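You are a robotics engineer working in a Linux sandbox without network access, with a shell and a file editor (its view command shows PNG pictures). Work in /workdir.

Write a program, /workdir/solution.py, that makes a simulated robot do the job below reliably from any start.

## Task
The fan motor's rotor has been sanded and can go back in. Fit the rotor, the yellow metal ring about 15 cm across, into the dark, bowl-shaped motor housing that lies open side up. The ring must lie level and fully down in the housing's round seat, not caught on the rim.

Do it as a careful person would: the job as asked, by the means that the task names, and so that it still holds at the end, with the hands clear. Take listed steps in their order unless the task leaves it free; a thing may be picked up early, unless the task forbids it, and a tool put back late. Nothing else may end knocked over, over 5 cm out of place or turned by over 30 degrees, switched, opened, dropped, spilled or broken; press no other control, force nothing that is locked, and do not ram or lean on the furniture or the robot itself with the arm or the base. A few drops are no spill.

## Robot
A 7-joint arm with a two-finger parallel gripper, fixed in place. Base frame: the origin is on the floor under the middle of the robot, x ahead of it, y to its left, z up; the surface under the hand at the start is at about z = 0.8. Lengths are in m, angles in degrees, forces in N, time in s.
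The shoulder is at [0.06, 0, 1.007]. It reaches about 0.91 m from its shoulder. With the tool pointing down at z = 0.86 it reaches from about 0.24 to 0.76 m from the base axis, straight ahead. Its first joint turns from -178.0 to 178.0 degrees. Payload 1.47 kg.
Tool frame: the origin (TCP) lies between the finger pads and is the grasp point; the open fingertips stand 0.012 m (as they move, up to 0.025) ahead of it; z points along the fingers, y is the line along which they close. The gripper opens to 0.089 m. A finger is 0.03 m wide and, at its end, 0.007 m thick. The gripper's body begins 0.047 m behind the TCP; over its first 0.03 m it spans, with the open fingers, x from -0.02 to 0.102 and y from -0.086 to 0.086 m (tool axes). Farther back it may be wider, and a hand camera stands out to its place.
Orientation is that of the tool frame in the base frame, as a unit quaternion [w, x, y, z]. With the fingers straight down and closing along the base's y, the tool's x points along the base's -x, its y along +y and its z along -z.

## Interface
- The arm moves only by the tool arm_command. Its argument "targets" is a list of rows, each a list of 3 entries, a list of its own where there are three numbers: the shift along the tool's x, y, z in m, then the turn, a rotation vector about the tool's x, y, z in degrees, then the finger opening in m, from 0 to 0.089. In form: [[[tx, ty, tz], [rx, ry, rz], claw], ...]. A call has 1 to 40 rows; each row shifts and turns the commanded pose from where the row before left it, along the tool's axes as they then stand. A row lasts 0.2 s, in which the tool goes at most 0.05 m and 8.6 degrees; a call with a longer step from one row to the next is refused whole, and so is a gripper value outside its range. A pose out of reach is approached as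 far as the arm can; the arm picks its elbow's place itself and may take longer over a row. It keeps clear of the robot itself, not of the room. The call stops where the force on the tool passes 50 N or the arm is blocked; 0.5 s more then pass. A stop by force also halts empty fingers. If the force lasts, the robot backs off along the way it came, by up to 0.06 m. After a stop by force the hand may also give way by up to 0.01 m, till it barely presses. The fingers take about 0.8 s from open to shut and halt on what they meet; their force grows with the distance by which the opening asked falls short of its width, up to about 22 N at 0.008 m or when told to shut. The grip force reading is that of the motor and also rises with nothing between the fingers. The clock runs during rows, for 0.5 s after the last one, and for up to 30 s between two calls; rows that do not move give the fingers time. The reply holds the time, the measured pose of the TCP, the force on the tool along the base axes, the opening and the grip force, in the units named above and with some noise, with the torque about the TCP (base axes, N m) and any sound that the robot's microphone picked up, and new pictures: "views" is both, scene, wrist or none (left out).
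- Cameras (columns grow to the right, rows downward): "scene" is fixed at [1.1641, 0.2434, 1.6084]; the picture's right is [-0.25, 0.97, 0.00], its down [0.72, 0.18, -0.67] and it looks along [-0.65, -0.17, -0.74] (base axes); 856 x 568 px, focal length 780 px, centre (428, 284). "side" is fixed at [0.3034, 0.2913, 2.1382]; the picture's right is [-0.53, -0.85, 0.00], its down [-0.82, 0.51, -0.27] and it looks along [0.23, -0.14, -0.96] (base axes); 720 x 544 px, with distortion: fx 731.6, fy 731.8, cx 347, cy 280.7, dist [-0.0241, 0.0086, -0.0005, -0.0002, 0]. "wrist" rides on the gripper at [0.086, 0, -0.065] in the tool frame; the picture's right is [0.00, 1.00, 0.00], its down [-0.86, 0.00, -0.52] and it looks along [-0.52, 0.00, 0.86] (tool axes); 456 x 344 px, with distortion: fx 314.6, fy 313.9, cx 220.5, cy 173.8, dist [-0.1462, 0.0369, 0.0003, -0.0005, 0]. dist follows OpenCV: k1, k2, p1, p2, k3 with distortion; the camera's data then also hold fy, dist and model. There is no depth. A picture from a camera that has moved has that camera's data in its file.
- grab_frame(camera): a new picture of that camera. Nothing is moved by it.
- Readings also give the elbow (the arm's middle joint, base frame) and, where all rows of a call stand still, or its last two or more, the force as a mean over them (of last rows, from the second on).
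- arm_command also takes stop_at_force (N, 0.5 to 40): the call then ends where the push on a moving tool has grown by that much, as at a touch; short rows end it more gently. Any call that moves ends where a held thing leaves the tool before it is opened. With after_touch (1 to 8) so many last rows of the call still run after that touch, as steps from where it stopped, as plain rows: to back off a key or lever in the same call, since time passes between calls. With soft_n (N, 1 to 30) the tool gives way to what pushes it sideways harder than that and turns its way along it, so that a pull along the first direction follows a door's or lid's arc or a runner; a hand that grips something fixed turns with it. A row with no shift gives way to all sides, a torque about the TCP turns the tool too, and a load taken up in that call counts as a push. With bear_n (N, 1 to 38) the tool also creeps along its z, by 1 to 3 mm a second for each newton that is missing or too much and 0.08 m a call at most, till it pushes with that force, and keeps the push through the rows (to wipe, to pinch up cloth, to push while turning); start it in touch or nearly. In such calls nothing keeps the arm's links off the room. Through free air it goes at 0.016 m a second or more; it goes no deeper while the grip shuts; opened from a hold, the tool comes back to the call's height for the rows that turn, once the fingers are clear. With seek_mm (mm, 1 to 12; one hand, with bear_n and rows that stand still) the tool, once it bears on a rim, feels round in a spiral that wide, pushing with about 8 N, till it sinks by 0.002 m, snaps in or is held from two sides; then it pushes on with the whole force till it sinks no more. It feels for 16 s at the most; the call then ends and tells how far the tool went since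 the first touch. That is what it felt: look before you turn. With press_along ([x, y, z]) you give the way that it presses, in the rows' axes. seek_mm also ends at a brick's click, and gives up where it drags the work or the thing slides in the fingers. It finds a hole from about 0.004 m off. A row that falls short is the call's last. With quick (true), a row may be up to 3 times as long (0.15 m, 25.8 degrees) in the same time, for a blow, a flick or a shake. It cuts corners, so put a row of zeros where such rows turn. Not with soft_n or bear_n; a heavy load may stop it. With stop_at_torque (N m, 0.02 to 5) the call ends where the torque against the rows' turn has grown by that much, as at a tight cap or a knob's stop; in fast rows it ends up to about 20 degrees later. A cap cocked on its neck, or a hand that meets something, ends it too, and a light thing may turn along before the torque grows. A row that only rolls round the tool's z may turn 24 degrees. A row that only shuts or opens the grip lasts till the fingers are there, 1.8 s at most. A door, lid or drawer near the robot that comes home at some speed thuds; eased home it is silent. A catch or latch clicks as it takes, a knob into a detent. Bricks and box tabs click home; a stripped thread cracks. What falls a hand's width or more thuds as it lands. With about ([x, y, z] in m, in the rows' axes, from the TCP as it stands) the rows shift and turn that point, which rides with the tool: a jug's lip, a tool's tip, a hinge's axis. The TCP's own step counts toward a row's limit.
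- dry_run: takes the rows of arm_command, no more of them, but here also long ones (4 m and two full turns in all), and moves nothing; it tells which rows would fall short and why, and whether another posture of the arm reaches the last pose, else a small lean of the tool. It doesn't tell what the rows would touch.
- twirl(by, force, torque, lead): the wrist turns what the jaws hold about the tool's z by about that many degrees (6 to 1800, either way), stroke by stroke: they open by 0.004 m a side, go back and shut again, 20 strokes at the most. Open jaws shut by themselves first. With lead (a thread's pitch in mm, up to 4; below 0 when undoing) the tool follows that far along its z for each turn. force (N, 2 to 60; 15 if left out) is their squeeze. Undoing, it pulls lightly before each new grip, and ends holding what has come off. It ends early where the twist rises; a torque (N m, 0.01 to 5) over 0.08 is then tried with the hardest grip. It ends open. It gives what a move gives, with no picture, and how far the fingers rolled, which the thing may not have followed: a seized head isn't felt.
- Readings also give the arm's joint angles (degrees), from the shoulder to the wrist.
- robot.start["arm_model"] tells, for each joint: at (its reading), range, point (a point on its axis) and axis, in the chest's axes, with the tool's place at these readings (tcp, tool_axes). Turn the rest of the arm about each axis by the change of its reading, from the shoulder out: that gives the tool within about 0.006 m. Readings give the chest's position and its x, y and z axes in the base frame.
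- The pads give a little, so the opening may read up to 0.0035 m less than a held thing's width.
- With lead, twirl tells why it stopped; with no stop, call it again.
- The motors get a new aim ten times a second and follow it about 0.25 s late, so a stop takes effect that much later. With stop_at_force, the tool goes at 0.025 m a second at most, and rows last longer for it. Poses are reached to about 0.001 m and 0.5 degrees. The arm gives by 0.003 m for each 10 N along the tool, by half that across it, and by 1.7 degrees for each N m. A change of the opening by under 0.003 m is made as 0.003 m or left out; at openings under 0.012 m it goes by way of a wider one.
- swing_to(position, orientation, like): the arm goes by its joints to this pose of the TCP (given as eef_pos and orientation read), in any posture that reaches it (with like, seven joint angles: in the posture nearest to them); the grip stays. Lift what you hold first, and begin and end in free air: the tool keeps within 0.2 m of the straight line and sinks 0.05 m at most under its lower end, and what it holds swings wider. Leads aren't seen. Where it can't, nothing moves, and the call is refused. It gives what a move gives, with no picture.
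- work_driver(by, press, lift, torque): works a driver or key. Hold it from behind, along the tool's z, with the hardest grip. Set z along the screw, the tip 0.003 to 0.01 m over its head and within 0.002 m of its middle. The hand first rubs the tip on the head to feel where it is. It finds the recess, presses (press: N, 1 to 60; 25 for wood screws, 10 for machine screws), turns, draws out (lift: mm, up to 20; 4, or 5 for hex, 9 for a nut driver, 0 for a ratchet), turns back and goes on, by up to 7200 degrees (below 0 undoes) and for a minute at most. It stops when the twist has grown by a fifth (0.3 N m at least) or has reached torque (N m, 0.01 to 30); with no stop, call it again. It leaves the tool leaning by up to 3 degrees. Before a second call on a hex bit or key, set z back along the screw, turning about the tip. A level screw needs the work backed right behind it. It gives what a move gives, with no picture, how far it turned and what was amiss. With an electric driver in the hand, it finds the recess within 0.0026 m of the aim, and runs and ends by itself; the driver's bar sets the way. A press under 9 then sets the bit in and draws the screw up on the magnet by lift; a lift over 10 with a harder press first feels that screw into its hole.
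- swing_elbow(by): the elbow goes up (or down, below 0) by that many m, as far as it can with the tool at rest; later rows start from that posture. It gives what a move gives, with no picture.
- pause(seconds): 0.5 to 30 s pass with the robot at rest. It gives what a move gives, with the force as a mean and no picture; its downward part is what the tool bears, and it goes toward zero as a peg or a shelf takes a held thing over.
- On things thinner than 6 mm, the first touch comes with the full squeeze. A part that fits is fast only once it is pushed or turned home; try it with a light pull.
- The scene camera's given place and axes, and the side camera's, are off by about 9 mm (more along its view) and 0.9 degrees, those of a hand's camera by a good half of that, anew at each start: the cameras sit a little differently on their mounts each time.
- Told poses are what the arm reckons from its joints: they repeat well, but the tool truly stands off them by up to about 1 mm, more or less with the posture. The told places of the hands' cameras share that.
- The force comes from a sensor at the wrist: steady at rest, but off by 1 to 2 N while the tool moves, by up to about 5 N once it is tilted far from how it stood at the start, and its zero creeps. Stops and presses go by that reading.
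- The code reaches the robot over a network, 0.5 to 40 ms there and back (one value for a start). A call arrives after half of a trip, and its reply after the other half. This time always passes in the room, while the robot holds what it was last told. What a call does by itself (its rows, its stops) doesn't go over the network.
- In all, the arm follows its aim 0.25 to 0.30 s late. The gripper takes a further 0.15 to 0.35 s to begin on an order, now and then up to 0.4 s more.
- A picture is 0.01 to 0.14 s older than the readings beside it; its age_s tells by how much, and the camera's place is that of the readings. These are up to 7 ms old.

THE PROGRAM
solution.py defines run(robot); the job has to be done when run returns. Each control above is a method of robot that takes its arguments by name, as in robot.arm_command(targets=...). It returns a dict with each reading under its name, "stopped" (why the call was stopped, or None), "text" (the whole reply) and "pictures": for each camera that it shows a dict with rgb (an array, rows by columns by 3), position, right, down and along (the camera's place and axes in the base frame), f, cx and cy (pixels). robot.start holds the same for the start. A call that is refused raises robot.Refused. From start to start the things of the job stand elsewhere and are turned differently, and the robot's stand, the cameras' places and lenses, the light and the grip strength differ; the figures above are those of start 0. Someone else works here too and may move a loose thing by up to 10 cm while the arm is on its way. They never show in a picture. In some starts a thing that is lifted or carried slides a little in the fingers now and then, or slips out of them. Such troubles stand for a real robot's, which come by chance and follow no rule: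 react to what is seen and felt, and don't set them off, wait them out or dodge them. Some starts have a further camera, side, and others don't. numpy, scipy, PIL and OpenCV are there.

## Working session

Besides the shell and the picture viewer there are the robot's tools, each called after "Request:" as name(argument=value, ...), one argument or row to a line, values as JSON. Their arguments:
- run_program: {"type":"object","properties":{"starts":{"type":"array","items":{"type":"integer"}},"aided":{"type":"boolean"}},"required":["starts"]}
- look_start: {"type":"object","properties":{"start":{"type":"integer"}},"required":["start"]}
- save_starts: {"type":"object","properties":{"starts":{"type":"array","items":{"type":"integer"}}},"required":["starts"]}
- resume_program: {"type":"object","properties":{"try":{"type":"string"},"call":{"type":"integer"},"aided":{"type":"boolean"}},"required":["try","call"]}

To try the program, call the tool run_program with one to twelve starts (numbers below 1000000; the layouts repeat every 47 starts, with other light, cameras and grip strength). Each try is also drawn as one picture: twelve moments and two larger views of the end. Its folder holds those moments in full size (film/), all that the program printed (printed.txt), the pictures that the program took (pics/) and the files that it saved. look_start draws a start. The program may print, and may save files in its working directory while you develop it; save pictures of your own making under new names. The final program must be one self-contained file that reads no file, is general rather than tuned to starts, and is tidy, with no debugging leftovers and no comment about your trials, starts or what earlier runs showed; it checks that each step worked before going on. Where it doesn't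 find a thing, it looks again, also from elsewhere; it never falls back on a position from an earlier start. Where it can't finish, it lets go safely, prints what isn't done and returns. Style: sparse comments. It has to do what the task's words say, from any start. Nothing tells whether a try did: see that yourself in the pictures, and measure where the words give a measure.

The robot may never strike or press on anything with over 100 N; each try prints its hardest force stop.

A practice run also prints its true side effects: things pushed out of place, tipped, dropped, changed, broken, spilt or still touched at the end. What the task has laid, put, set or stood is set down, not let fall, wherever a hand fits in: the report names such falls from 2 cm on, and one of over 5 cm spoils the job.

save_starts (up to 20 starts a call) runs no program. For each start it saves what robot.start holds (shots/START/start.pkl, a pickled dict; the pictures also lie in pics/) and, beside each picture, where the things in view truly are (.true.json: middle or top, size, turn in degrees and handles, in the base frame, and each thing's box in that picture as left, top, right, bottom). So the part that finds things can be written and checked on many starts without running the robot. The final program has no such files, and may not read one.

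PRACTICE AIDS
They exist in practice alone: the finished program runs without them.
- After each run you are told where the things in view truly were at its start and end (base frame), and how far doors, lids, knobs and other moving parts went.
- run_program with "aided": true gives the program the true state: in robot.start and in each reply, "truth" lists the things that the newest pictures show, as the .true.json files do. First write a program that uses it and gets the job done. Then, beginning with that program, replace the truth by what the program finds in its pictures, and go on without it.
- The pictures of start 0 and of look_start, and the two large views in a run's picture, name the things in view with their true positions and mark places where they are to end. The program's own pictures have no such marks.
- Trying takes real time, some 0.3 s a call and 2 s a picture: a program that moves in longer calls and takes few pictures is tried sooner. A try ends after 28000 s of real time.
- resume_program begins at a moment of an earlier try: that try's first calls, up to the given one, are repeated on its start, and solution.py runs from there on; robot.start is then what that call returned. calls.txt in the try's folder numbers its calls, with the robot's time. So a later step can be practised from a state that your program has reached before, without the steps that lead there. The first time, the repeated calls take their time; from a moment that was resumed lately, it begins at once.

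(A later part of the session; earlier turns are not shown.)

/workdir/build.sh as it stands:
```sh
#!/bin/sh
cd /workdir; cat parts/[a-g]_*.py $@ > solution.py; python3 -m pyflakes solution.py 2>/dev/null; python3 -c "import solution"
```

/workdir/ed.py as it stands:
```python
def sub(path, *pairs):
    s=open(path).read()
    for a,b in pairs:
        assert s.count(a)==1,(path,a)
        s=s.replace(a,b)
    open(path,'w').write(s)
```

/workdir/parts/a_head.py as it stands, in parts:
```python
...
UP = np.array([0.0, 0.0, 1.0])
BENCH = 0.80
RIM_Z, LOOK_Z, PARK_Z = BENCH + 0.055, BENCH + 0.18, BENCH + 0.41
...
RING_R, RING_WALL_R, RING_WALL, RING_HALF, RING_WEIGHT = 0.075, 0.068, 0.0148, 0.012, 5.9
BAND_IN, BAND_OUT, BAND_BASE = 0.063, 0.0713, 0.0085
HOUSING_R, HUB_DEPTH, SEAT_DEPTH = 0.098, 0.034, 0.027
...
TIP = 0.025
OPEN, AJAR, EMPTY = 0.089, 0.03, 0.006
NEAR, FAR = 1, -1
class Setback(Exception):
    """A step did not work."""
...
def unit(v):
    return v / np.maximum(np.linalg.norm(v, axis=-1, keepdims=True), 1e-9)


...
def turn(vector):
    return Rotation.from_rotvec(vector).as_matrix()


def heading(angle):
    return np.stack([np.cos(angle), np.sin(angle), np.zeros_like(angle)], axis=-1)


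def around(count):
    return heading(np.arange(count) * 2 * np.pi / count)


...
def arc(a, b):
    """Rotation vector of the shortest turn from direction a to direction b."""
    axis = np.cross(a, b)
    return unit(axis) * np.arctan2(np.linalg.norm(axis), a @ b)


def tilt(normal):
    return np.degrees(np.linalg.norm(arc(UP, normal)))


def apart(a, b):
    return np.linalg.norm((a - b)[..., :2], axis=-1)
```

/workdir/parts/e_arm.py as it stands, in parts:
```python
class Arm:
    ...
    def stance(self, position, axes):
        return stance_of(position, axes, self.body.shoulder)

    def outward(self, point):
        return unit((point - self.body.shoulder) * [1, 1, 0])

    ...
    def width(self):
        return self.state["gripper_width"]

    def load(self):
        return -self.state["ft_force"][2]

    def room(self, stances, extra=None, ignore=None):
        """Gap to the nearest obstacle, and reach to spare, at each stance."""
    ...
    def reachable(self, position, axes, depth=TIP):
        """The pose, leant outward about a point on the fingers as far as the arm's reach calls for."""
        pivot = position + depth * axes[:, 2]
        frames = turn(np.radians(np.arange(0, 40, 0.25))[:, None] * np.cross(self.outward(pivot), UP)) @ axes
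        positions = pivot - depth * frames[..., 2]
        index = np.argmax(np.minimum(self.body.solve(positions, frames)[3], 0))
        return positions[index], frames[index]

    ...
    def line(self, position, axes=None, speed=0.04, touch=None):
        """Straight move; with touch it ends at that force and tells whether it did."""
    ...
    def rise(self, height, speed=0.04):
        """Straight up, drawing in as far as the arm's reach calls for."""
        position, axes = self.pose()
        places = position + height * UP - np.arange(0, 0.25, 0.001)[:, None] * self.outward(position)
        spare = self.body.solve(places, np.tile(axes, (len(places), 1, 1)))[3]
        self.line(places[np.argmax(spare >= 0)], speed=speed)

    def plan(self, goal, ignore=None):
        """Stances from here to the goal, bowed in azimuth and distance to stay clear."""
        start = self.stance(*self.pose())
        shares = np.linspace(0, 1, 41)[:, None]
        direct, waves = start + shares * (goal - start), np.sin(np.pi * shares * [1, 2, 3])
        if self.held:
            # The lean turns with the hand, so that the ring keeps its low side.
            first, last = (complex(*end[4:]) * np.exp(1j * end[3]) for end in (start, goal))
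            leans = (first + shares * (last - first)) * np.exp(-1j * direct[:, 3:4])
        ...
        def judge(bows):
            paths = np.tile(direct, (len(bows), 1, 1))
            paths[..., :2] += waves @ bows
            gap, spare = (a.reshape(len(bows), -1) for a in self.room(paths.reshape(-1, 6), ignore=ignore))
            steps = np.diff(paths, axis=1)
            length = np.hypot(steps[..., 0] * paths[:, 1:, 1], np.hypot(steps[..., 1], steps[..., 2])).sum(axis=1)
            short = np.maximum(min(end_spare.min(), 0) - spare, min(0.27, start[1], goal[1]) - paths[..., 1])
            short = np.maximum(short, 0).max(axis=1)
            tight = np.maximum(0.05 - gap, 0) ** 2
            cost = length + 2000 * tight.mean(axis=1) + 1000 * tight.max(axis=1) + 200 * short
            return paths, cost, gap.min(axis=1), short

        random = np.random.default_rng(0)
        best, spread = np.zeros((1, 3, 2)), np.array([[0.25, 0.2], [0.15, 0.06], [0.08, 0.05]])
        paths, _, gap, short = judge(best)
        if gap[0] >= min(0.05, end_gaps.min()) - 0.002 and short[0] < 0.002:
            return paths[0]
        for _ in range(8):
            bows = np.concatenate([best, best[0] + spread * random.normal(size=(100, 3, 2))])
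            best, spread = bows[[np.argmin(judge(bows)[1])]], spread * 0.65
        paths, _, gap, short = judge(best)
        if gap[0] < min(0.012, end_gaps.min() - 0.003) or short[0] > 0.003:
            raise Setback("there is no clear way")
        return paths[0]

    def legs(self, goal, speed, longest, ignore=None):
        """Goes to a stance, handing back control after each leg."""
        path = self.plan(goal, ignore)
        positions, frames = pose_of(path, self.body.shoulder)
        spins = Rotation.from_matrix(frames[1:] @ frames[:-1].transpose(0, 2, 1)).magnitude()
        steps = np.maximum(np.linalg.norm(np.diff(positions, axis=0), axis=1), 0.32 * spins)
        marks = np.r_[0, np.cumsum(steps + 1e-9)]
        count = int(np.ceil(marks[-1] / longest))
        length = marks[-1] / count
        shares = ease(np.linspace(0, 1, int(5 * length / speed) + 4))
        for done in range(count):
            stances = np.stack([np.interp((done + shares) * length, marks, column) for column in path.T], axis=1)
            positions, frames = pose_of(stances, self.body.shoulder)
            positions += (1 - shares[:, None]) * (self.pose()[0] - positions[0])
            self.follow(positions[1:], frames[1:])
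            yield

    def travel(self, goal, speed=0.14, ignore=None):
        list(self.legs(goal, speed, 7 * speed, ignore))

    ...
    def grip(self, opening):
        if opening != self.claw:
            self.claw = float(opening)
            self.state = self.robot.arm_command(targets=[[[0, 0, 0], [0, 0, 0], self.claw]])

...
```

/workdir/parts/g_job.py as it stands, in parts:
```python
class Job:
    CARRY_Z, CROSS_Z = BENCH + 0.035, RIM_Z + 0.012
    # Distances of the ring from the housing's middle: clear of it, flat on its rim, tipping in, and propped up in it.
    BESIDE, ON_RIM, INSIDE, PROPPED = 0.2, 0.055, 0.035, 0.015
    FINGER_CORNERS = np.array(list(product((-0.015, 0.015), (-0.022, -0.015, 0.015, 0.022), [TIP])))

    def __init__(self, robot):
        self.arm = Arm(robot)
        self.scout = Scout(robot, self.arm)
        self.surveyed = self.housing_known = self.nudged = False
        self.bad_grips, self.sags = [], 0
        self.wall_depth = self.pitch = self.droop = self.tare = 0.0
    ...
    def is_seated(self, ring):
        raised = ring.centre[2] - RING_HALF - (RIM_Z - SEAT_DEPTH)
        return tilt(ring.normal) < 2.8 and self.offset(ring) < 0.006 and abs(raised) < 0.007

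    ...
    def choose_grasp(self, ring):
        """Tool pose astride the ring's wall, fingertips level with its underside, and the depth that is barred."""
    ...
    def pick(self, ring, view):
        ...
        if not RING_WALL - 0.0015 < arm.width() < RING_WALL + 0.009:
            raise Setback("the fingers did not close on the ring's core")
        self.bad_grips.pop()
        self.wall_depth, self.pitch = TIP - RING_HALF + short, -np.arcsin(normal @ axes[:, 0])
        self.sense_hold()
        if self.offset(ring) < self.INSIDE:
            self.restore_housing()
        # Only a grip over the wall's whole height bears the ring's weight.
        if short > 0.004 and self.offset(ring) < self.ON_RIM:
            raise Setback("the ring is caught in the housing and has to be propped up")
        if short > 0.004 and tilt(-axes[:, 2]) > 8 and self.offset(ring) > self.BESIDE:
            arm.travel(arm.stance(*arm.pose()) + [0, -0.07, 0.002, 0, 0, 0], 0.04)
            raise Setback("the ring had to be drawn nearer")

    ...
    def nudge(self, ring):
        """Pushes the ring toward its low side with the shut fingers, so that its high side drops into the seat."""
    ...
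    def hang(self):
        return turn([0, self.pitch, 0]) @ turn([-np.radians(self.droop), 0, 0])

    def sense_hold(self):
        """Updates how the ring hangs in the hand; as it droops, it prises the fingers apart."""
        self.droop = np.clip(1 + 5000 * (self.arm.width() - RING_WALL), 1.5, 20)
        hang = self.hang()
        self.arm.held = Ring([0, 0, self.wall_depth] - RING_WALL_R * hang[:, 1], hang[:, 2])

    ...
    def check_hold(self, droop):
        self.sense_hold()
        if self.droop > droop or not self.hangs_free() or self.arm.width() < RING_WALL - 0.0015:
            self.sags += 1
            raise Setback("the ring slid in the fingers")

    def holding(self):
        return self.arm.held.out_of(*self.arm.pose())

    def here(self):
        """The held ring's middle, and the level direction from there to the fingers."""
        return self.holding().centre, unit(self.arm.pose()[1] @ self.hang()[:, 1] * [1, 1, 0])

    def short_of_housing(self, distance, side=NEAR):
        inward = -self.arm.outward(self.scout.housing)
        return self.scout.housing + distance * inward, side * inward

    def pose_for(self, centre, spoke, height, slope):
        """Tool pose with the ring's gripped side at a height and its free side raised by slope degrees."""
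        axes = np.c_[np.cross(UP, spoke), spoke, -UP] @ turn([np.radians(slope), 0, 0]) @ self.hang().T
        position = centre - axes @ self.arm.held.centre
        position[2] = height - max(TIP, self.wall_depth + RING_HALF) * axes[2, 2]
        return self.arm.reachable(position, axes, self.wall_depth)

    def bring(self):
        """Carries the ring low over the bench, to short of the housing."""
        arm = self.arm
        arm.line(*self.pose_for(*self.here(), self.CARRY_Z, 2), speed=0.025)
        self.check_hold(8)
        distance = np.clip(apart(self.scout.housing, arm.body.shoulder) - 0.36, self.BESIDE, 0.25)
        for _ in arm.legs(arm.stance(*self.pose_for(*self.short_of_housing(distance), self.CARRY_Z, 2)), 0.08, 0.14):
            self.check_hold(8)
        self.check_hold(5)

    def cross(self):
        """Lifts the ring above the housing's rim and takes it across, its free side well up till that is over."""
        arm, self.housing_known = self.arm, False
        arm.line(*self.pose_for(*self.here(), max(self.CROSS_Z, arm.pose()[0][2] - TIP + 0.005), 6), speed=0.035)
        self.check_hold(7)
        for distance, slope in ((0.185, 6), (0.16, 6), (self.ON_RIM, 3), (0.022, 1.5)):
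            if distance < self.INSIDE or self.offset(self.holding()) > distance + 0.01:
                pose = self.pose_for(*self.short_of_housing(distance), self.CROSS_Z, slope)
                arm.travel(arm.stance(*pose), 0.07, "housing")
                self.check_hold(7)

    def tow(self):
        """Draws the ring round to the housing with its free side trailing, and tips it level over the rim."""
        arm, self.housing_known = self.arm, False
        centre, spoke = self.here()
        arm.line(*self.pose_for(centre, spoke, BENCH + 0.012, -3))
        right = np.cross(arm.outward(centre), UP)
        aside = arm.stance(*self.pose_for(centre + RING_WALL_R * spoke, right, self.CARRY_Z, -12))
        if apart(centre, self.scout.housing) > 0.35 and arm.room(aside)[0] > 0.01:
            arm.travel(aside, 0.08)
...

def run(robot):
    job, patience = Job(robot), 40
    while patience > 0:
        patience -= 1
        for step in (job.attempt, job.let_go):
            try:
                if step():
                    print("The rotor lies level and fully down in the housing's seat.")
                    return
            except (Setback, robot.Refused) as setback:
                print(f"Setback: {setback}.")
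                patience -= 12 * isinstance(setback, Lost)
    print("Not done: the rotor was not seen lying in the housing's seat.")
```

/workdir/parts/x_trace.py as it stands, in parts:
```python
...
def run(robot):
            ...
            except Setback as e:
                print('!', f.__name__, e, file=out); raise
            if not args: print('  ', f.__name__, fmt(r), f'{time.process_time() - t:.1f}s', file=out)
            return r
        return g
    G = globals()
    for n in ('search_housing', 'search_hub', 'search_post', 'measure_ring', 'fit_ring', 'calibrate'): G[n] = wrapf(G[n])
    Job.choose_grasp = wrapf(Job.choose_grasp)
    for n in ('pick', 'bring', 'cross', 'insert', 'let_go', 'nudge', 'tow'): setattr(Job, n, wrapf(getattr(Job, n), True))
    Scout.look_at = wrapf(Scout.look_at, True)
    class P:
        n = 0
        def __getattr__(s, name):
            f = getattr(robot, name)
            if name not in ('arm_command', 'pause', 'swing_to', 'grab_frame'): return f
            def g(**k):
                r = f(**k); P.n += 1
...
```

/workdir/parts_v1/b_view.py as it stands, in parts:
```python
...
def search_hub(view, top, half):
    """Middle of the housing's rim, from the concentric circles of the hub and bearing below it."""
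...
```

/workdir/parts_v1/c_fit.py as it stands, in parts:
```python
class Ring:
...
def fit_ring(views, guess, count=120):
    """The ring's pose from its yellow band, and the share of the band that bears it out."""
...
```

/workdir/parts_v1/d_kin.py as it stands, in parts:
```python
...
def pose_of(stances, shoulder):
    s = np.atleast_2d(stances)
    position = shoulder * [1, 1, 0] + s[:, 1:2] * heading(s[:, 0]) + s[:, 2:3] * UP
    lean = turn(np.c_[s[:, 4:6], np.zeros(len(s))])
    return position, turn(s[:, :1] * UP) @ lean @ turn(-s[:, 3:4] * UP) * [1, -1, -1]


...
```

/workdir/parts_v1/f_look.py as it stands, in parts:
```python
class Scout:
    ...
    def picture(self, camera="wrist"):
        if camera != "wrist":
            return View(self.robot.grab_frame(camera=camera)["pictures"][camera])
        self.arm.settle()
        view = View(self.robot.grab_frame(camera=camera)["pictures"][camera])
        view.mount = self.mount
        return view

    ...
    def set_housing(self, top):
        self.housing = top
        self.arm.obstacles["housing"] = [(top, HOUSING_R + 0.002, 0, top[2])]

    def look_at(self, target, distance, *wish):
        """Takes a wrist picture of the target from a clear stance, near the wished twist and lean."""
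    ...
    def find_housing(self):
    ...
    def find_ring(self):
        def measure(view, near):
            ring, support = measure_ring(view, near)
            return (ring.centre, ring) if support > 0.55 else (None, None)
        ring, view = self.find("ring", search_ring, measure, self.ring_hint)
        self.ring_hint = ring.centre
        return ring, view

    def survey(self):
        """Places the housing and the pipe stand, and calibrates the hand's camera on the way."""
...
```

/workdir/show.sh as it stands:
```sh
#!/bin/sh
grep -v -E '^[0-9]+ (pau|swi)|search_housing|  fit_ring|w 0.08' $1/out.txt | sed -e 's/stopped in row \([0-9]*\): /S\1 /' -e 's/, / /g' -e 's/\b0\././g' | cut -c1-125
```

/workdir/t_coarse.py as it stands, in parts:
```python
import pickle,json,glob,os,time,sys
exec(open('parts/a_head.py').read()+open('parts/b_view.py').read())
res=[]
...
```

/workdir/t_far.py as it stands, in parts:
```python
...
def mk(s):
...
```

View /workdir/runs/028_start112/film.png

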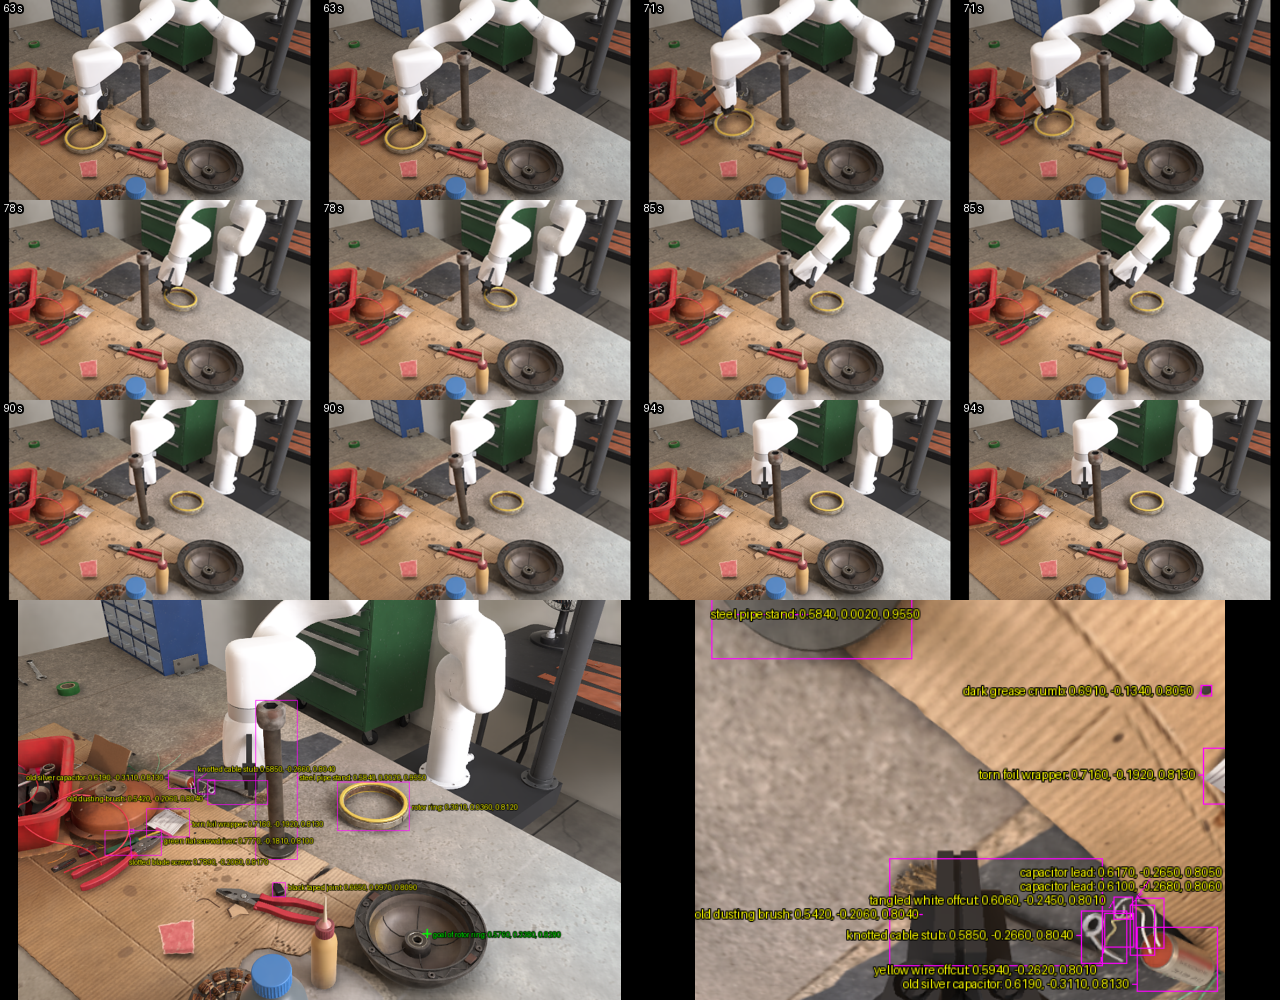

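```bash
cd /workdir && grep arm_ runs/028_start112/calls.txt | tail -12 | tr '\n' ';'; ls runs/028_start112/film
```

```text
32 64.6 s arm_command;33 65.5 s arm_command;34 70.5 s arm_command;39 78.2 s arm_command;40 80.6 s arm_command;44 82.3 s arm_command;48 85.1 s arm_command;52 86.2 s arm_command;56 88.3 s arm_command;60 90.3 s arm_command;64 92.0 s arm_command;68 93.8 s arm_command;00_63s.png
01_63s.png
02_71s.png
03_71s.png
04_78s.png
05_78s.png
06_85s.png
07_85s.png
08_90s.png
09_90s.png
10_94s.png
11_94s.png
```

```bash
cd /workdir && python3 - <<'E'
from ed import sub
sub('parts/e_arm.py',
('def plan(self, goal, ignore=None):','def plan(self, goal, ignore=None, margin=0.05):'),
('np.maximum(0.05 - gap, 0) ** 2','np.maximum(margin - gap, 0) ** 2'),
('min(0.05, end_gaps.min())','min(margin, end_gaps.min())'),
('''    def legs(self, goal, speed, longest, ignore=None):''','''    def legs(self, goal, speed, longest, **leeway):'''),
('path = self.plan(goal, ignore)','path = self.plan(goal, **leeway)'),
('''    def travel(self, goal, speed=0.14, ignore=None):
        list(self.legs(goal, speed, 7 * speed, ignore))''','''    def travel(self, goal, speed=0.14, **leeway):
        list(self.legs(goal, speed, 7 * speed, **leeway))'''))
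E
./build.sh; cat > t_drag.py <<'E'
from t_far import *
np.set_printoptions(precision=3,suppress=True)
things=pickle.load(open('things.pkl','rb'))
def setpose(a,p,A):
    x,y,z,w=Rotation.from_matrix(A).as_quat(); a.state=dict(a.state,eef_pos=p,orientation=[w,x,y,z],gripper_width=0.015)
for s in (0,1,2,26):
  for h,margin in ((.035,.05),(.035,.025),(.055,.025),(.067,.025)):
    j,H,R=mk(s); a=j.arm
    def trailing(c,s,h): return j.pose_for(c,s,h,-np.degrees(np.arcsin((h-BENCH)/(RING_WALL_R+BAND_OUT)))-1)
    to1=(lambda P:P) if R[0]>.5 else (lambda P:np.stack([.787-(P[...,1]-R[1]),-.049+(P[...,0]-R[0]),P[...,2]],-1))
    p,A,_=j.choose_grasp(Ring(R)); setpose(a,p,A); j.wall_depth=.013; j.pitch=-np.arcsin(A[2,0]); j.sense_hold()
    c,sp=j.here(); right=np.cross(a.outward(c),UP); g0=a.room(a.stance(p,A))[0][0]
    aside=trailing(c+RING_WALL_R*sp,right,BENCH+h); p1=a.plan(a.stance(*aside),margin=margin); setpose(a,*aside)
    p2=a.plan(a.stance(*trailing(*j.short_of_housing(.22,FAR),BENCH+h)),margin=margin)
    path=np.vstack([p1,p2]); path=np.stack([np.interp(np.arange(0,81,.2),np.arange(82),c) for c in path.T],1)
    P,F=pose_of(path,a.body.shoulder); g,spare=a.room(path); best=(1,)
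    for i in range(len(P)):
        spk=unit(F[i][:,1]*[1,1,0]); tip=P[i]+TIP*F[i][:,2]
        th=np.arcsin((tip[2]-.8)/.139); Q=turn(th*np.cross(spk,UP)); cen=tip-Q@(.068*spk)
        pts=to1(cen+.075*around(72)@Q.T); b=things['old dusting brush']
        loc=(pts-b['centre'])@turn(np.radians(b['yaw'])*UP); d=np.linalg.norm(np.maximum(np.abs(loc)-[.075,.015,.008],0),axis=1).min()
        if d<best[0]: best=(round(d,3),to1(cen-Q@(.0713*spk))[:2])
    print(s,h,margin,'brush',best,'gap start %.0f aside %.0f min1 %.0f min2 %.0f'%(g0*1e3,g[200]*1e3,g[:200].min()*1e3,g[200:].min()*1e3))
E
python3 t_drag.py
```

```text
0 0.035 0.05 brush (np.float64(0.0), array([ 0.554, -0.081])) gap start 29 aside 34 min1 29 min2 27
0 0.035 0.025 brush (np.float64(0.008), array([ 0.546, -0.051])) gap start 29 aside 34 min1 29 min2 23
0 0.055 0.025 brush (np.float64(0.0), array([ 0.582, -0.132])) gap start 29 aside 14 min1 14 min2 12
0 0.067 0.025 brush (np.float64(0.0), array([ 0.63 , -0.145])) gap start 29 aside 6 min1 6 min2 3
1 0.035 0.05 brush (np.float64(0.002), array([ 0.543, -0.076])) gap start 19 aside 23 min1 19 min2 22
1 0.035 0.025 brush (np.float64(0.008), array([ 0.535, -0.054])) gap start 19 aside 23 min1 19 min2 20
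1 0.055 0.025 brush (np.float64(0.005), array([ 0.544, -0.093])) gap start 19 aside -2 min1 -1 min2 -4
1 0.067 0.025 brush (np.float64(0.0), array([ 0.576, -0.125])) gap start 19 aside -14 min1 -13 min2 -18
2 0.035 0.05 brush (np.float64(0.001), array([ 0.546, -0.079])) gap start 12 aside 14 min1 12 min2 13
2 0.035 0.025 brush (np.float64(0.005), array([ 0.542, -0.061])) gap start 12 aside 14 min1 12 min2 12
2 0.055 0.025 brush (np.float64(0.0), array([ 0.775, -0.144])) gap start 12 aside -7 min1 -6 min2 -11
2 0.067 0.025 brush (np.float64(0.0), array([ 0.766, -0.176])) gap start 12 aside -16 min1 -14 min2 -21
26 0.035 0.05 brush (np.float64(0.006), array([ 0.522, -0.082])) gap start 32 aside 39 min1 32 min2 27
26 0.035 0.025 brush (np.float64(0.009), array([ 0.667, -0.037])) gap start 32 aside 39 min1 32 min2 23
26 0.055 0.025 brush (np.float64(0.02), array([ 0.67 , -0.041])) gap start 32 aside 7 min1 8 min2 7
26 0.067 0.025 brush (np.float64(0.023), array([ 0.672, -0.053])) gap start 32 aside -12 min1 -11 min2 -12
```

```bash
cd /workdir && python3 - <<'E'
s=open('parts/g_job.py').read()
i=s.index('    def short_of_housing'); k=s.index('def run(robot)')
new='''    def short_of_housing(self, distance, side=NEAR):
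        inward = -self.arm.outward(self.scout.housing)
        return self.scout.housing + distance * inward, side * inward

    def pose_for(self, centre, spoke, height, slope):
        """Tool pose with the ring's gripped side at a height and its free side raised by slope degrees."""
        axes = np.c_[np.cross(UP, spoke), spoke, -UP] @ turn([np.radians(slope), 0, 0]) @ self.hang().T
        position = centre - axes @ self.arm.held.centre
        position[2] = height - max(TIP, self.wall_depth + RING_HALF) * axes[2, 2]
        return self.arm.reachable(position, axes, self.wall_depth)

    def resting(self, centre, spoke, height, floor):
        """Tool pose with the ring's gripped side at a height and its free side on a floor."""
        drop = height + max(0, TIP - RING_HALF - self.wall_depth) - floor
        return self.pose_for(centre, spoke, height, -1 - np.degrees(np.arcsin(drop / (RING_WALL_R + BAND_OUT))))

    def bring(self):
        """Carries the ring low over the bench, to short of the housing."""
        arm = self.arm
        arm.line(*self.pose_for(*self.here(), self.CARRY_Z, 2), speed=0.025)
        self.check_hold(8)
        distance = np.clip(apart(self.scout.housing, arm.body.shoulder) - 0.36, self.BESIDE, 0.25)
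        for _ in arm.legs(arm.stance(*self.pose_for(*self.short_of_housing(distance), self.CARRY_Z, 2)), 0.08, 0.14):
            self.check_hold(8)
        self.check_hold(5)

    def cross(self):
        """Lifts the ring and takes it across the housing, till its free side is above the far rim."""
        arm, scout, self.housing_known = self.arm, self.scout, False
        arm.line(*self.pose_for(*self.here(), max(self.CROSS_Z, arm.pose()[0][2] - TIP + 0.005), 6), speed=0.035)
        self.check_hold(7)
        for distance, slope in ((0.185, 6), (0.16, 6), (self.ON_RIM, 3), (0.022, 1.5)):
            if self.offset(self.holding()) > distance + 0.01:
                pose = self.pose_for(*self.short_of_housing(distance), self.CROSS_Z, slope)
                arm.travel(arm.stance(*pose), 0.07, ignore="housing")
                self.check_hold(7)
        view = scout.picture()
        top, score = search_hub(view, scout.housing, 0.012)
        if score < 0.4:
            top, score = search_hub(view, scout.housing, 0.035)
        if score < 0.3:
            pose = self.pose_for(*self.short_of_housing(0.25), self.CROSS_Z, 4)
            arm.travel(arm.stance(*pose), 0.07, ignore="housing")
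            raise Setback("the housing is no longer where it was seen")
        scout.set_housing(top)
        arm.line(*self.pose_for(*self.short_of_housing(self.BEYOND), self.CROSS_Z, 0))
        self.sense_hold()

    def tow(self):
        """For a grip too weak to hold the ring level: trails it round to the housing and tips it onto the rim."""
        arm, self.housing_known = self.arm, False
        centre, spoke = self.here()
        arm.line(*self.resting(centre, spoke, BENCH + 0.012, BENCH))
        right = np.cross(arm.outward(centre), UP)
        aside = arm.stance(*self.resting(centre + RING_WALL_R * spoke, right, self.CARRY_Z, BENCH))
        if apart(centre, self.scout.housing) > 0.35 and arm.room(aside)[0] > 0.008:
            arm.travel(aside, 0.08, margin=0.02)
        arm.travel(arm.stance(*self.resting(*self.short_of_housing(0.22, FAR), self.CARRY_Z, BENCH)), 0.08, margin=0.02)
        for distance, height in ((self.BESIDE, self.CROSS_Z), (0.1, BENCH + 0.088)):
            arm.line(*self.resting(*self.short_of_housing(distance, FAR), height, BENCH))
        for distance in (0.092, self.ON_RIM):
            arm.line(*self.resting(*self.short_of_housing(distance, FAR), RIM_Z, RIM_Z))
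        self.release()

    def free(self):
        """Draws a ring that is caught in the housing up over the near rim, till it lies flat on top."""
        arm, housing = self.arm, self.scout.housing
        centre, spoke = self.here()
        arm.line(*self.pose_for(centre, spoke, self.CROSS_Z, -12), speed=0.02)
        for distance, height, slope in ((0.016, self.CROSS_Z - 0.004, -12), (0.028, RIM_Z + 0.001, -2)):
            arm.line(*self.pose_for(housing + distance * spoke, spoke, height, slope), speed=0.02)
        arm.line(*self.resting(housing + self.ON_RIM * spoke, spoke, RIM_Z, RIM_Z))
        self.release()

    def slide(self):
        """Slides the ring round on the housing's rim, which bears it all the way, to just beyond the seat."""
        arm, housing = self.arm, self.scout.housing
        centre, spoke = self.here()
        arm.line(*self.resting(centre, spoke, RIM_Z + 0.007, RIM_Z))
        goal, spoke = self.short_of_housing(self.BEYOND)
        bend = arc(goal - housing, (centre - housing) * [1, 1, 0])
        for share, radius in ((0.65, 0.04), (0.35, 0.03), (0, -self.BEYOND)):
            centre = housing - radius * turn(share * bend) @ spoke
            arm.line(*self.resting(centre, spoke, RIM_Z + 0.007, RIM_Z))

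    def insert(self):
        """Draws the ring's free side off the far rim till it drops into the seat, then lets the near side in."""
        arm = self.arm

        def dipped(distance, height=RIM_Z + 0.003):
            return self.resting(*self.short_of_housing(distance), height, height - SEAT_DEPTH)

        arm.line(*self.resting(*self.short_of_housing(-0.006), RIM_Z + 0.005, RIM_Z - 0.008), speed=0.02)
        self.sense_hold()
        # Where the reach keeps the hand from leaning with the ring, a light grip lets the ring tip by itself.
        if self.holding().normal @ arm.outward(self.scout.housing) < 0:
            arm.grip(LIGHT)
        for distance in np.arange(-0.003, 0.0035, 0.001):
            arm.line(*dipped(distance), speed=0.016)
            if distance > -0.0015 if arm.claw == LIGHT else arm.load() - self.tare > 0.45 * RING_WEIGHT:
                break
        arm.line(*dipped(distance - 0.001, RIM_Z - 0.008), speed=0.005, touch=2)
        self.release()
        arm.grip(LIGHT)

    def release(self):
        self.scout.ring_hint, self.arm.held = self.holding().centre, None

    def set_down(self):
        """Lowers the held ring to the nearest place where it can be gripped afresh."""
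        arm, housing = self.arm, self.scout.housing
        centre, spoke = self.here()
        away, offset = unit((centre - housing) * [1, 1, 0] + 0.02 * spoke), apart(centre, housing)
        floor = RIM_Z if offset < 0.11 else BENCH
        if offset < 0.18:
            centre = housing + (self.ON_RIM if floor == RIM_Z else self.BESIDE) * away
            arm.travel(arm.stance(*self.pose_for(centre, spoke, self.CROSS_Z, 0)), 0.05, ignore="housing")
        arm.line(*self.pose_for(centre, spoke, floor - 0.004, 1.5 - self.droop), speed=0.02, touch=6)

    def let_go(self):
        arm = self.arm
        try:
            if arm.held and arm.width() > EMPTY:
                self.set_down()
        except (Setback, arm.robot.Refused) as setback:
            print(f"On the way down, {setback}.")
        if arm.held:
            self.release()
        arm.grip(max(arm.claw, AJAR))
        position, axes = arm.pose()
        if position[2] < LOOK_Z - 0.04:
            arm.line(*arm.reachable(position - 0.04 * axes[:, 2], axes))
            arm.rise(max(0.0, LOOK_Z - 0.07 - position[2]), 0.08)

    def attempt(self):
        """One round of looking and, unless the ring is seen in its seat, of bringing it a step nearer."""
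        scout = self.scout
        if not self.surveyed:
            scout.survey()
        elif not self.housing_known:
            scout.find_housing()
        self.surveyed = self.housing_known = True
        ring, view = scout.find_ring()
        if self.offset(ring) < 0.008 and tilt(ring.normal) < 12:
            ring = fit_ring([view, scout.look_at(ring.centre, *scout.LOOKS[2])], ring)[0]
            if self.is_seated(ring):
                return True
            if not self.nudged and tilt(ring.normal) < 6.5 and apart(scout.housing, scout.home) < 0.025:
                self.nudge(ring)
                return False
        self.nudged, offset = False, self.offset(ring)
        self.pick(ring, view)
        if offset < self.ON_RIM and tilt(ring.normal) > 3:
            self.free()
        elif offset < 0.08:
            self.slide()
            self.insert()
        elif self.sags >= 2:
            self.tow()
        else:
            if offset > 0.28:
                self.bring()
            self.cross()
            self.insert()
        return False


'''
s=s[:i]+new+s[k:]
open('parts/g_job.py','w').write(s)
from ed import sub
sub('parts/g_job.py',
('''clear of it, flat on its rim, tipping in, and propped up in it.
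    BESIDE, ON_RIM, INSIDE, PROPPED = 0.2, 0.055, 0.035, 0.015''','''clear of it, flat on its rim, tipping in, and over its far rim.
    BESIDE, ON_RIM, INSIDE, BEYOND = 0.2, 0.055, 0.035, -0.012'''),
('''        if short > 0.004 and self.offset(ring) < self.ON_RIM:
            raise Setback("the ring is caught in the housing and has to be propped up")
''',''))
sub('parts/a_head.py',('OPEN, AJAR, EMPTY = 0.089, 0.03, 0.006','OPEN, AJAR, LIGHT, EMPTY = 0.089, 0.03, 0.0125, 0.006'))
sub('parts/x_trace.py',("'nudge', 'tow')","'nudge', 'tow', 'free', 'slide')"))
E
cat > parts/x_loop.py <<'E'


def _run(robot):
    job = Job(robot); arm = job.arm; job.sags = SAGS
    log = open('log.txt', 'w', buffering=1); steps = []
    rng = np.random.default_rng(int(abs(robot.start['eef_pos'][0]) * 1e4))
    def note(f):
        def g(*a): steps.append(f[0]); return f[1](*a)
        return g
    for n in ('bring', 'cross', 'tow', 'free', 'slide', 'insert', 'nudge'): setattr(job, n, note((n, getattr(job, n))))
    insert = job.insert
    def maybe():
        if rng.random() > DROP: return insert()
        c, s = job.short_of_housing(0); d = rng.uniform(0.004, 0.025) * heading(rng.uniform(0, 6.3)); steps.append('DROP')
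        arm.line(*job.pose_for(c + d, s, job.CROSS_Z, 0)); job.release(); arm.grip(0.026)
    job.insert = maybe
    def truth():
        T = {t['name']: t for t in robot.grab_frame(camera='wrist')['truth']}
        r, h = T.get('rotor ring'), T.get('dark motor housing')
        if r and h:
            d = np.array(r['centre']) - h['centre']; o = arm.outward(np.array(h['centre']))
            return 'e %.0f l %.0f z %.0f t %d | H %.0f %.0f y%.0f' % (1e3 * d @ o, 1e3 * d @ np.cross(UP, o), r['centre'][2] * 1e3 - 840, r['tilt'], *(np.array(h['centre']) * 1e3)[:2], h['yaw'])
    seated = job.is_seated
    def fake(ring):
        if seated(ring): steps.append('SEATED'); job.nudged = True; job.slide = lambda: None; job.insert = job.free
    job.is_seated = fake; slide = job.slide
    for _ in range(ROUNDS):
        job.slide, job.insert = slide, maybe
        for step in (job.attempt, job.let_go):
            try: step()
            except (Setback, robot.Refused) as e: steps.append('!' + str(e)[4:40]); print('Setback', e)
        print(*steps, '=>', truth(), file=log); steps.clear()
SAGS, DROP, ROUNDS = 2, 0.0, 6
E
./build.sh parts/x_trace.py parts/x_loop.py
```

```text
(no output)
```

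Request:
run_program(
  starts=[112,110,261],
  aided=true,
)

```text
start 112: the program ran to its end; ended at 276 s after 169 calls; force stops 0; side effects: none; picture: runs/029_start112/film.png
truly, at the start (base frame, m): rotor ring middle [0.787, -0.049, 0.815], turned 90.0 degrees; rotor seat of the housing top [0.576, 0.338, 0.828], turned 90.0 degrees; steel pipe stand middle [0.576, 0.025, 0.953], turned 90.0 degrees; old dusting brush middle [0.58, -0.205, 0.806], turned 52.0 degrees; black taped joint middle [0.665, 0.097, 0.809], turned 75.0 degrees; white wire curl middle [0.681, 0.104, 0.804], turned 90.0 degrees; red combination pliers middle [0.693, 0.116, 0.81], turned -58.0 degrees; knotted cable stub middle [0.568, -0.265, 0.804], turned 90.0 degrees; tangled white offcut middle [0.605, -0.246, 0.801], turned 90.0 degrees; jaw of the red combination pliers middle [0.699, 0.134, 0.81], turned to -0.0 degrees (shut 0.0, open 32.0); yellow wire offcut middle [0.59, -0.262, 0.801], turned 90.0 degrees
truly, at the end (base frame, m): rotor ring middle [0.544, 0.341, 0.849], turned -82.0 degrees; rotor seat of the housing top [0.556, 0.34, 0.828], turned 103.0 degrees; dark motor housing middle [0.556, 0.34, 0.827], turned 103.0 degrees; old ball bearing middle [0.556, 0.34, 0.816], turned 103.0 degrees; red nozzle cap middle [0.726, 0.285, 0.939], turned 90.0 degrees; tan oil bottle middle [0.726, 0.285, 0.859], turned 90.0 degrees; steel pipe stand middle [0.575, 0.025, 0.953], turned 90.0 degrees; red combination pliers middle [0.693, 0.116, 0.81], turned -58.0 degrees; jaw of the red combination pliers middle [0.699, 0.134, 0.81], turned to -0.0 degrees (shut 0.0, open 32.0); black taped joint middle [0.665, 0.097, 0.809], turned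 75.0 degrees; white wire curl middle [0.681, 0.104, 0.804], turned 90.0 degrees; torn cardboard scrap middle [0.748, 0.094, 0.805], turned 90.0 degrees; black stator lead middle [0.845, 0.265, 0.856]; wound stator middle [0.873, 0.283, 0.872], turned 75.0 degrees; dark grey water bottle middle [0.887, 0.385, 0.929], turned 90.0 degrees; red stator lead middle [0.891, 0.252, 0.863]
truly, parts that move: jaw of the red combination pliers turns from 0 (shut) to 32 (open) degrees: -0 at the start, -0 to -0 on the way, -0 at the end; jaw of the old red pliers turns from 0 (shut) to 32 (open) degrees: 0 at the start, 0 to 0 on the way, 0 at the end

start 110: the program ran to its end; ended at 213 s after 123 calls; force stops 0; side effects: none; picture: runs/029_start110/film.png
truly, at the start (base frame, m): rotor ring middle [0.051, -0.787, 0.815], turned 0.0 degrees; rotor seat of the housing top [0.438, -0.576, 0.828], turned 0.0 degrees; dark motor housing middle [0.438, -0.576, 0.827], turned 0.0 degrees; old ball bearing middle [0.438, -0.576, 0.816], turned 0.0 degrees
truly, at the end (base frame, m): rotor ring middle [0.439, -0.578, 0.84], turned -76.0 degrees; rotor seat of the housing top [0.438, -0.578, 0.828], turned 1.0 degrees; red nozzle cap middle [0.385, -0.726, 0.939], turned 0.0 degrees; tan oil bottle middle [0.385, -0.726, 0.859], turned 0.0 degrees; dark motor housing middle [0.438, -0.578, 0.827], turned 1.0 degrees; steel pipe stand middle [0.125, -0.575, 0.953], turned 0.0 degrees; old ball bearing middle [0.438, -0.578, 0.816], turned 1.0 degrees; red combination pliers middle [0.216, -0.693, 0.81], turned -148.0 degrees; jaw of the red combination pliers middle [0.234, -0.699, 0.81], turned to -0.0 degrees (shut 0.0, open 32.0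); black taped joint middle [0.197, -0.665, 0.809], turned -15.0 degrees; white wire curl middle [0.204, -0.681, 0.804], turned 0.0 degrees; blue bottle cap middle [0.485, -0.887, 1.052], turned 0.0 degrees; black stator lead middle [0.365, -0.845, 0.856]; torn cardboard scrap middle [0.194, -0.748, 0.805], turned 0.0 degrees; dark grey water bottle middle [0.485, -0.887, 0.929], turned 0.0 degrees; wound stator middle [0.383, -0.873, 0.872], turned -15.0 degrees
truly, parts that move: jaw of the red combination pliers turns from 0 (shut) to 32 (open) degrees: -0 at the start, -0 to -0 on the way, -0 at the end; jaw of the old red pliers turns from 0 (shut) to 32 (open) degrees: 0 at the start, 0 to 0 on the way, 0 at the end

start 261: the program ran to its end; ended at 270 s after 166 calls; force stops 0; side effects: none; picture: runs/029_start261/film.png
truly, at the start (base frame, m): rotor ring middle [0.201, -0.787, 0.815], turned 0.0 degrees; rotor seat of the housing top [0.588, -0.576, 0.828], turned 0.0 degrees; steel pipe stand middle [0.275, -0.576, 0.953], turned 0.0 degrees; old dusting brush middle [0.045, -0.58, 0.806], turned -38.0 degrees; knotted cable stub middle [-0.015, -0.568, 0.804], turned 0.0 degrees; tangled white offcut middle [0.004, -0.605, 0.801], turned 0.0 degrees; capacitor lead middle [-0.018, -0.61, 0.806]; capacitor lead middle [-0.015, -0.617, 0.805]; old silver capacitor middle [-0.061, -0.619, 0.813], turned -69.0 degrees; torn foil wrapper middle [0.058, -0.716, 0.813], its own corners [[0.046, -0.757, 0.82], [0.097, -0.733, 0.806], [0.07, -0.676, 0.804], [0.019, -0.7, 0.816]], 100% lying open; black taped joint middle [0.347, -0.665, 0.809], turned -15.0 degrees; thin green wire middle [-0.154, -0.599, 0.801]
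truly, at the end (base frame, m): rotor ring middle [0.546, -0.552, 0.841], turned 178.0 degrees; rotor seat of the housing top [0.546, -0.553, 0.829], turned -8.0 degrees; red nozzle cap middle [0.535, -0.726, 0.939], turned 0.0 degrees; steel pipe stand middle [0.275, -0.575, 0.953], turned 0.0 degrees; dark motor housing middle [0.546, -0.553, 0.828], turned -8.0 degrees; old ball bearing middle [0.546, -0.553, 0.817], turned -8.0 degrees; tan oil bottle middle [0.535, -0.726, 0.859], turned 0.0 degrees; red combination pliers middle [0.366, -0.693, 0.81], turned -148.0 degrees; black taped joint middle [0.347, -0.665, 0.809], turned -15.0 degrees; jaw of the red combination pliers middle [0.384, -0.699, 0.81], turned to -0.0 degrees (shut 0.0, open 32.0); white wire curl middle [0.354, -0.681, 0.804], turned 0.0 degrees; torn cardboard scrap middle [0.344, -0.748, 0.805], turned 0.0 degrees; black stator lead middle [0.515, -0.845, 0.856]; blue bottle cap middle [0.635, -0.887, 1.052], turned 0.0 degrees; brown wire offcut middle [0.296, -0.774, 0.804], turned 0.0 degrees; wound stator middle [0.533, -0.873, 0.872], turned -15.0 degrees
truly, parts that move: jaw of the red combination pliers turns from 0 (shut) to 32 (open) degrees: -0 at the start, -0 to -0 on the way, -0 at the end; jaw of the old red pliers turns from 0 (shut) to 32 (open) degrees: 0 at the start, 0 to 0 on the way, 0 at the end
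```

```bash
cd /workdir && tail -n 20 runs/029*/log.txt
```

```text
==> runs/029_start110/log.txt <==
tow !ring slipped out of the fingers => None
!ring is no longer where it was seen => e -307 l -102 z -28 t 0 | H 438 -576 y0
!ound no way there; nothing moved => e -307 l -102 z -28 t 0 | H 438 -576 y0
tow => e -55 l -2 z 27 t 0 | H 438 -577 y0
slide insert => e 1 l 1 z 0 t 0 | H 438 -578 y1
SEATED !fingers have no room at the ring => e 1 l 1 z 0 t 0 | H 438 -578 y1

==> runs/029_start112/log.txt <==
tow => e -54 l 1 z 27 t 0 | H 577 338 y90
slide insert => e -9 l -1 z 8 t 15 | H 585 345 y80
free => e -14 l -1 z 9 t 23 | H 549 323 y81
free => e -11 l -1 z 9 t 21 | H 531 314 y81
free => e -48 l -2 z 27 t 0 | H 540 322 y83
slide insert => e -9 l 8 z 9 t 19 | H 556 340 y103

==> runs/029_start261/log.txt <==
tow => e -57 l 1 z 27 t 0 | H 588 -577 y0
slide insert => e -3 l -2 z 7 t 6 | H 589 -578 y-1
free => e -8 l -5 z 10 t 18 | H 546 -552 y-8
free => e -55 l -4 z 28 t 1 | H 545 -551 y-8
slide insert => e -1 l 1 z 1 t 1 | H 546 -553 y-8
SEATED !fingers have no room at the ring => e -1 l 1 z 1 t 1 | H 546 -553 y-8
```

```bash
cd /workdir && ./show.sh runs/029_start112 | sed -n '/> slide/,/> let_go/p;/> free/,/> let_go/p' | head -36 | cut -c1-100; echo; ./show.sh runs/029_start261 | sed -n '/> slide/,/> let_go/p;/> free/,/> let_go/p' | head -22| cut -c1-100;  ./show.sh runs/029_start110 | grep -B6 'no way there' | cut -c1-140
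```

```text
> slide ()
61 arm 127.1 [.4732 .2725 .8841] F [-.3 .0 -4.4] T [-.2 .24 .0] w .0147 J3 0 
62 arm 129.8 [.4877 .3222 .8907] F [-.4 -.4 -4.9] T [-.09 .23 .01] w .0152 J3 1 
63 arm 131.2 [.5177 .3312 .887] F [-2.4 -1.4 -3.0] T [.01 .09 .06] w .0147 J3 1 
64 arm 132.5 [.5306 .3091 .8874] F [-1.8 1.4 -4.3] T [-.12 .25 .16] w .0168 J3 0 
> insert ()
65 arm 133.5 [.5279 .3055 .8856] F [.0 2.6 -2.9] T [-.13 -.03 .21] w .0168 J3 0 
66 arm 134.7 [.523 .3041 .8819] F [-.1 2.0 -5.0] T [-.14 .19 .18] w .0173 J3 0 
67 arm 135.7 [.5229 .3039 .8822] F [-.2 1.0 -4.4] T [-.1 .24 .11] w .0176 J3 0 S3 the force on the t
68 arm 137.0 [.5228 .3038 .8822] F [-2.2 1.6 -3.2] T [-.06 .15 .19] w .0176 J3 0 
> let_go ()
> free ()
88 arm 164.1 [.5225 .3031 .8871] F [-.7 .4 -5.1] T [-.2 .25 .03] w .0163 J3 -1 
89 arm 165.0 [.5189 .3031 .8889] F [1.1 -.2 -4.5] T [-.2 .2 -.04] w .0173 J3 -1 
90 arm 167.0 [.505 .2954 .8837] F [2.5 1.9 -.1] T [-.16 .12 .04] w .0173 J3 -1 
91 arm 168.3 [.4834 .2806 .8833] F [3.9 2.7 3.8] T [-.03 .06 .0] w .0173 J3 -1 
> let_go ()
> free ()
111 arm 197.2 [.4814 .2798 .8893] F [.0 .2 -5.7] T [-.24 .32 .01] w .0157 J3 -1 
112 arm 198.2 [.4811 .2812 .8881] F [.0 -.1 -5.6] T [-.19 .32 .0] w .0157 J3 -1 
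113 arm 200.2 [.4691 .2735 .884] F [3.1 1.2 -2.7] T [-.16 .11 -.03] w .0163 J3 -1 
114 arm 201.6 [.4441 .2586 .8798] F [.4 1.2 -1.8] T [-.13 .06 .06] w .0147 J3 -1 
> let_go ()
> free ()
135 arm 231.8 [.4845 .2804 .8922] F [-.3 .1 -5.5] T [-.2 .24 .0] w .0157 J3 -1 
136 arm 232.7 [.4808 .2802 .8879] F [-.1 -.1 -5.7] T [-.2 .3 .0] w .016 J3 -1 
137 arm 234.7 [.4684 .2729 .8839] F [2.8 1.7 -1.8] T [-.06 .15 -.06] w .0163 J3 -1 
138 arm 236.0 [.4442 .2565 .8788] F [1.5 1.0 .1] T [-.14 -.02 .0] w .0147 J3 -1 
> let_go ()
> slide ()
158 arm 262.2 [.4435 .2564 .8854] F [.1 .0 -5.7] T [-.23 .33 -.02] w .0147 J3 2 
159 arm 264.2 [.5 .2618 .8911] F [.5 -.1 -5.1] T [-.15 .19 -.03] w .0157 J3 0 
160 arm 265.5 [.5156 .2878 .8872] F [-1.4 -1.3 -4.2] T [-.19 .18 -.09] w .0147 J3 1 
161 arm 266.9 [.4985 .3066 .888] F [1.0 -2.1 -5.0] T [-.19 .3 -.16] w .0152 J3 2 
> insert ()
162 arm 267.9 [.4948 .3048 .8874] F [1.7 -.7 -3.2] T [.01 .28 -.16] w .0147 J3 2 

> slide ()
61 arm 125.2 [.5011 -.4838 .8835] F [.0 -.2 -6.1] T [.3 .28 .0] w .0148 J3 -3 
62 arm 127.9 [.5554 -.492 .891] F [-.1 -.3 -6.1] T [.31 .26 .01] w .0148 J3 -2 
63 arm 129.3 [.568 -.5189 .8863] F [.0 -.1 -5.8] T [.31 .28 .01] w .0148 J3 -3 
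64 arm 130.6 [.5473 -.5364 .8881] F [-.3 -.9 -5.7] T [.36 .28 -.03] w .0148 J3 -3 
> insert ()
65 arm 131.6 [.5442 -.531 .8844] F [.3 -.2 -5.8] T [.3 .32 -.01] w .0148 J3 -3 
66 arm 132.9 [.545 -.5328 .8856] F [-.3 .0 -3.9] T [.09 .1 -.02] w .0172 J3 -3 
67 arm 134.0 [.5427 -.5298 .8826] F [.1 .2 -4.2] T [.13 .17 .02] w .0176 J3 -3 
68 arm 135.0 [.5425 -.5305 .8826] F [-.3 .6 -3.6] T [.11 .07 .05] w .0176 J3 -3 
69 arm 135.9 [.5408 -.529 .8826] F [-.4 -.5 -4.1] T [.1 .15 -.05] w .0176 J3 -3 
70 arm 137.5 [.5417 -.5293 .8815] F [.7 -.9 -4.5] T [.06 .08 .01] w .0176 J3 -3 S5 the force on the 
> let_go ()
> free ()
94 arm 169.7 [.5307 -.5359 .9056] F [.7 .2 -2.4] T [.24 -.03 .13] w .0076 J3 -11 
95 arm 171.0 [.5237 -.5282 .9041] F [1.9 -3.0 1.7] T [.06 .05 .01] w .0072 J3 -11 
96 arm 172.5 [.5139 -.52 .9] F [4.4 -5.1 5.4] T [-.12 -.09 .02] w .0072 J3 -11 
97 arm 173.9 [.4925 -.5002 .8968] F [5.6 -2.2 7.5] T [-.02 -.11 .11] w .0072 J3 -11 
> let_go ()
> free ()
121 arm 210.7 [.4881 -.5022 .8885] F [.7 .5 -6.5] T [.33 .21 .04] w .0148 J3 -4 
122 arm 212.5 [.4888 -.4969 .8903] F [.2 -.3 -6.2] T [.29 .29 .0] w .0148 J3 -5 
   measure_ring (Ring([ .1826 -.3763  .8104] t0.7) 1.000) .1s
> look_at ([ .1826 -.3763  .8104] .260 130 0 -10)
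61 pic wrist ([.184 -.375 .812] 0) ([.438 -.576 .827] 0)
   measure_ring (Ring([ .1835 -.3757  .8107] t0.3) 1.000) .1s
> pick (Ring([ .1835 -.3757  .8107] t0.3) .)
   choose_grasp ([ .1624 -.3111  .8237] lean0.3 .001) .2s
Setback it found no way there; nothing moved
```

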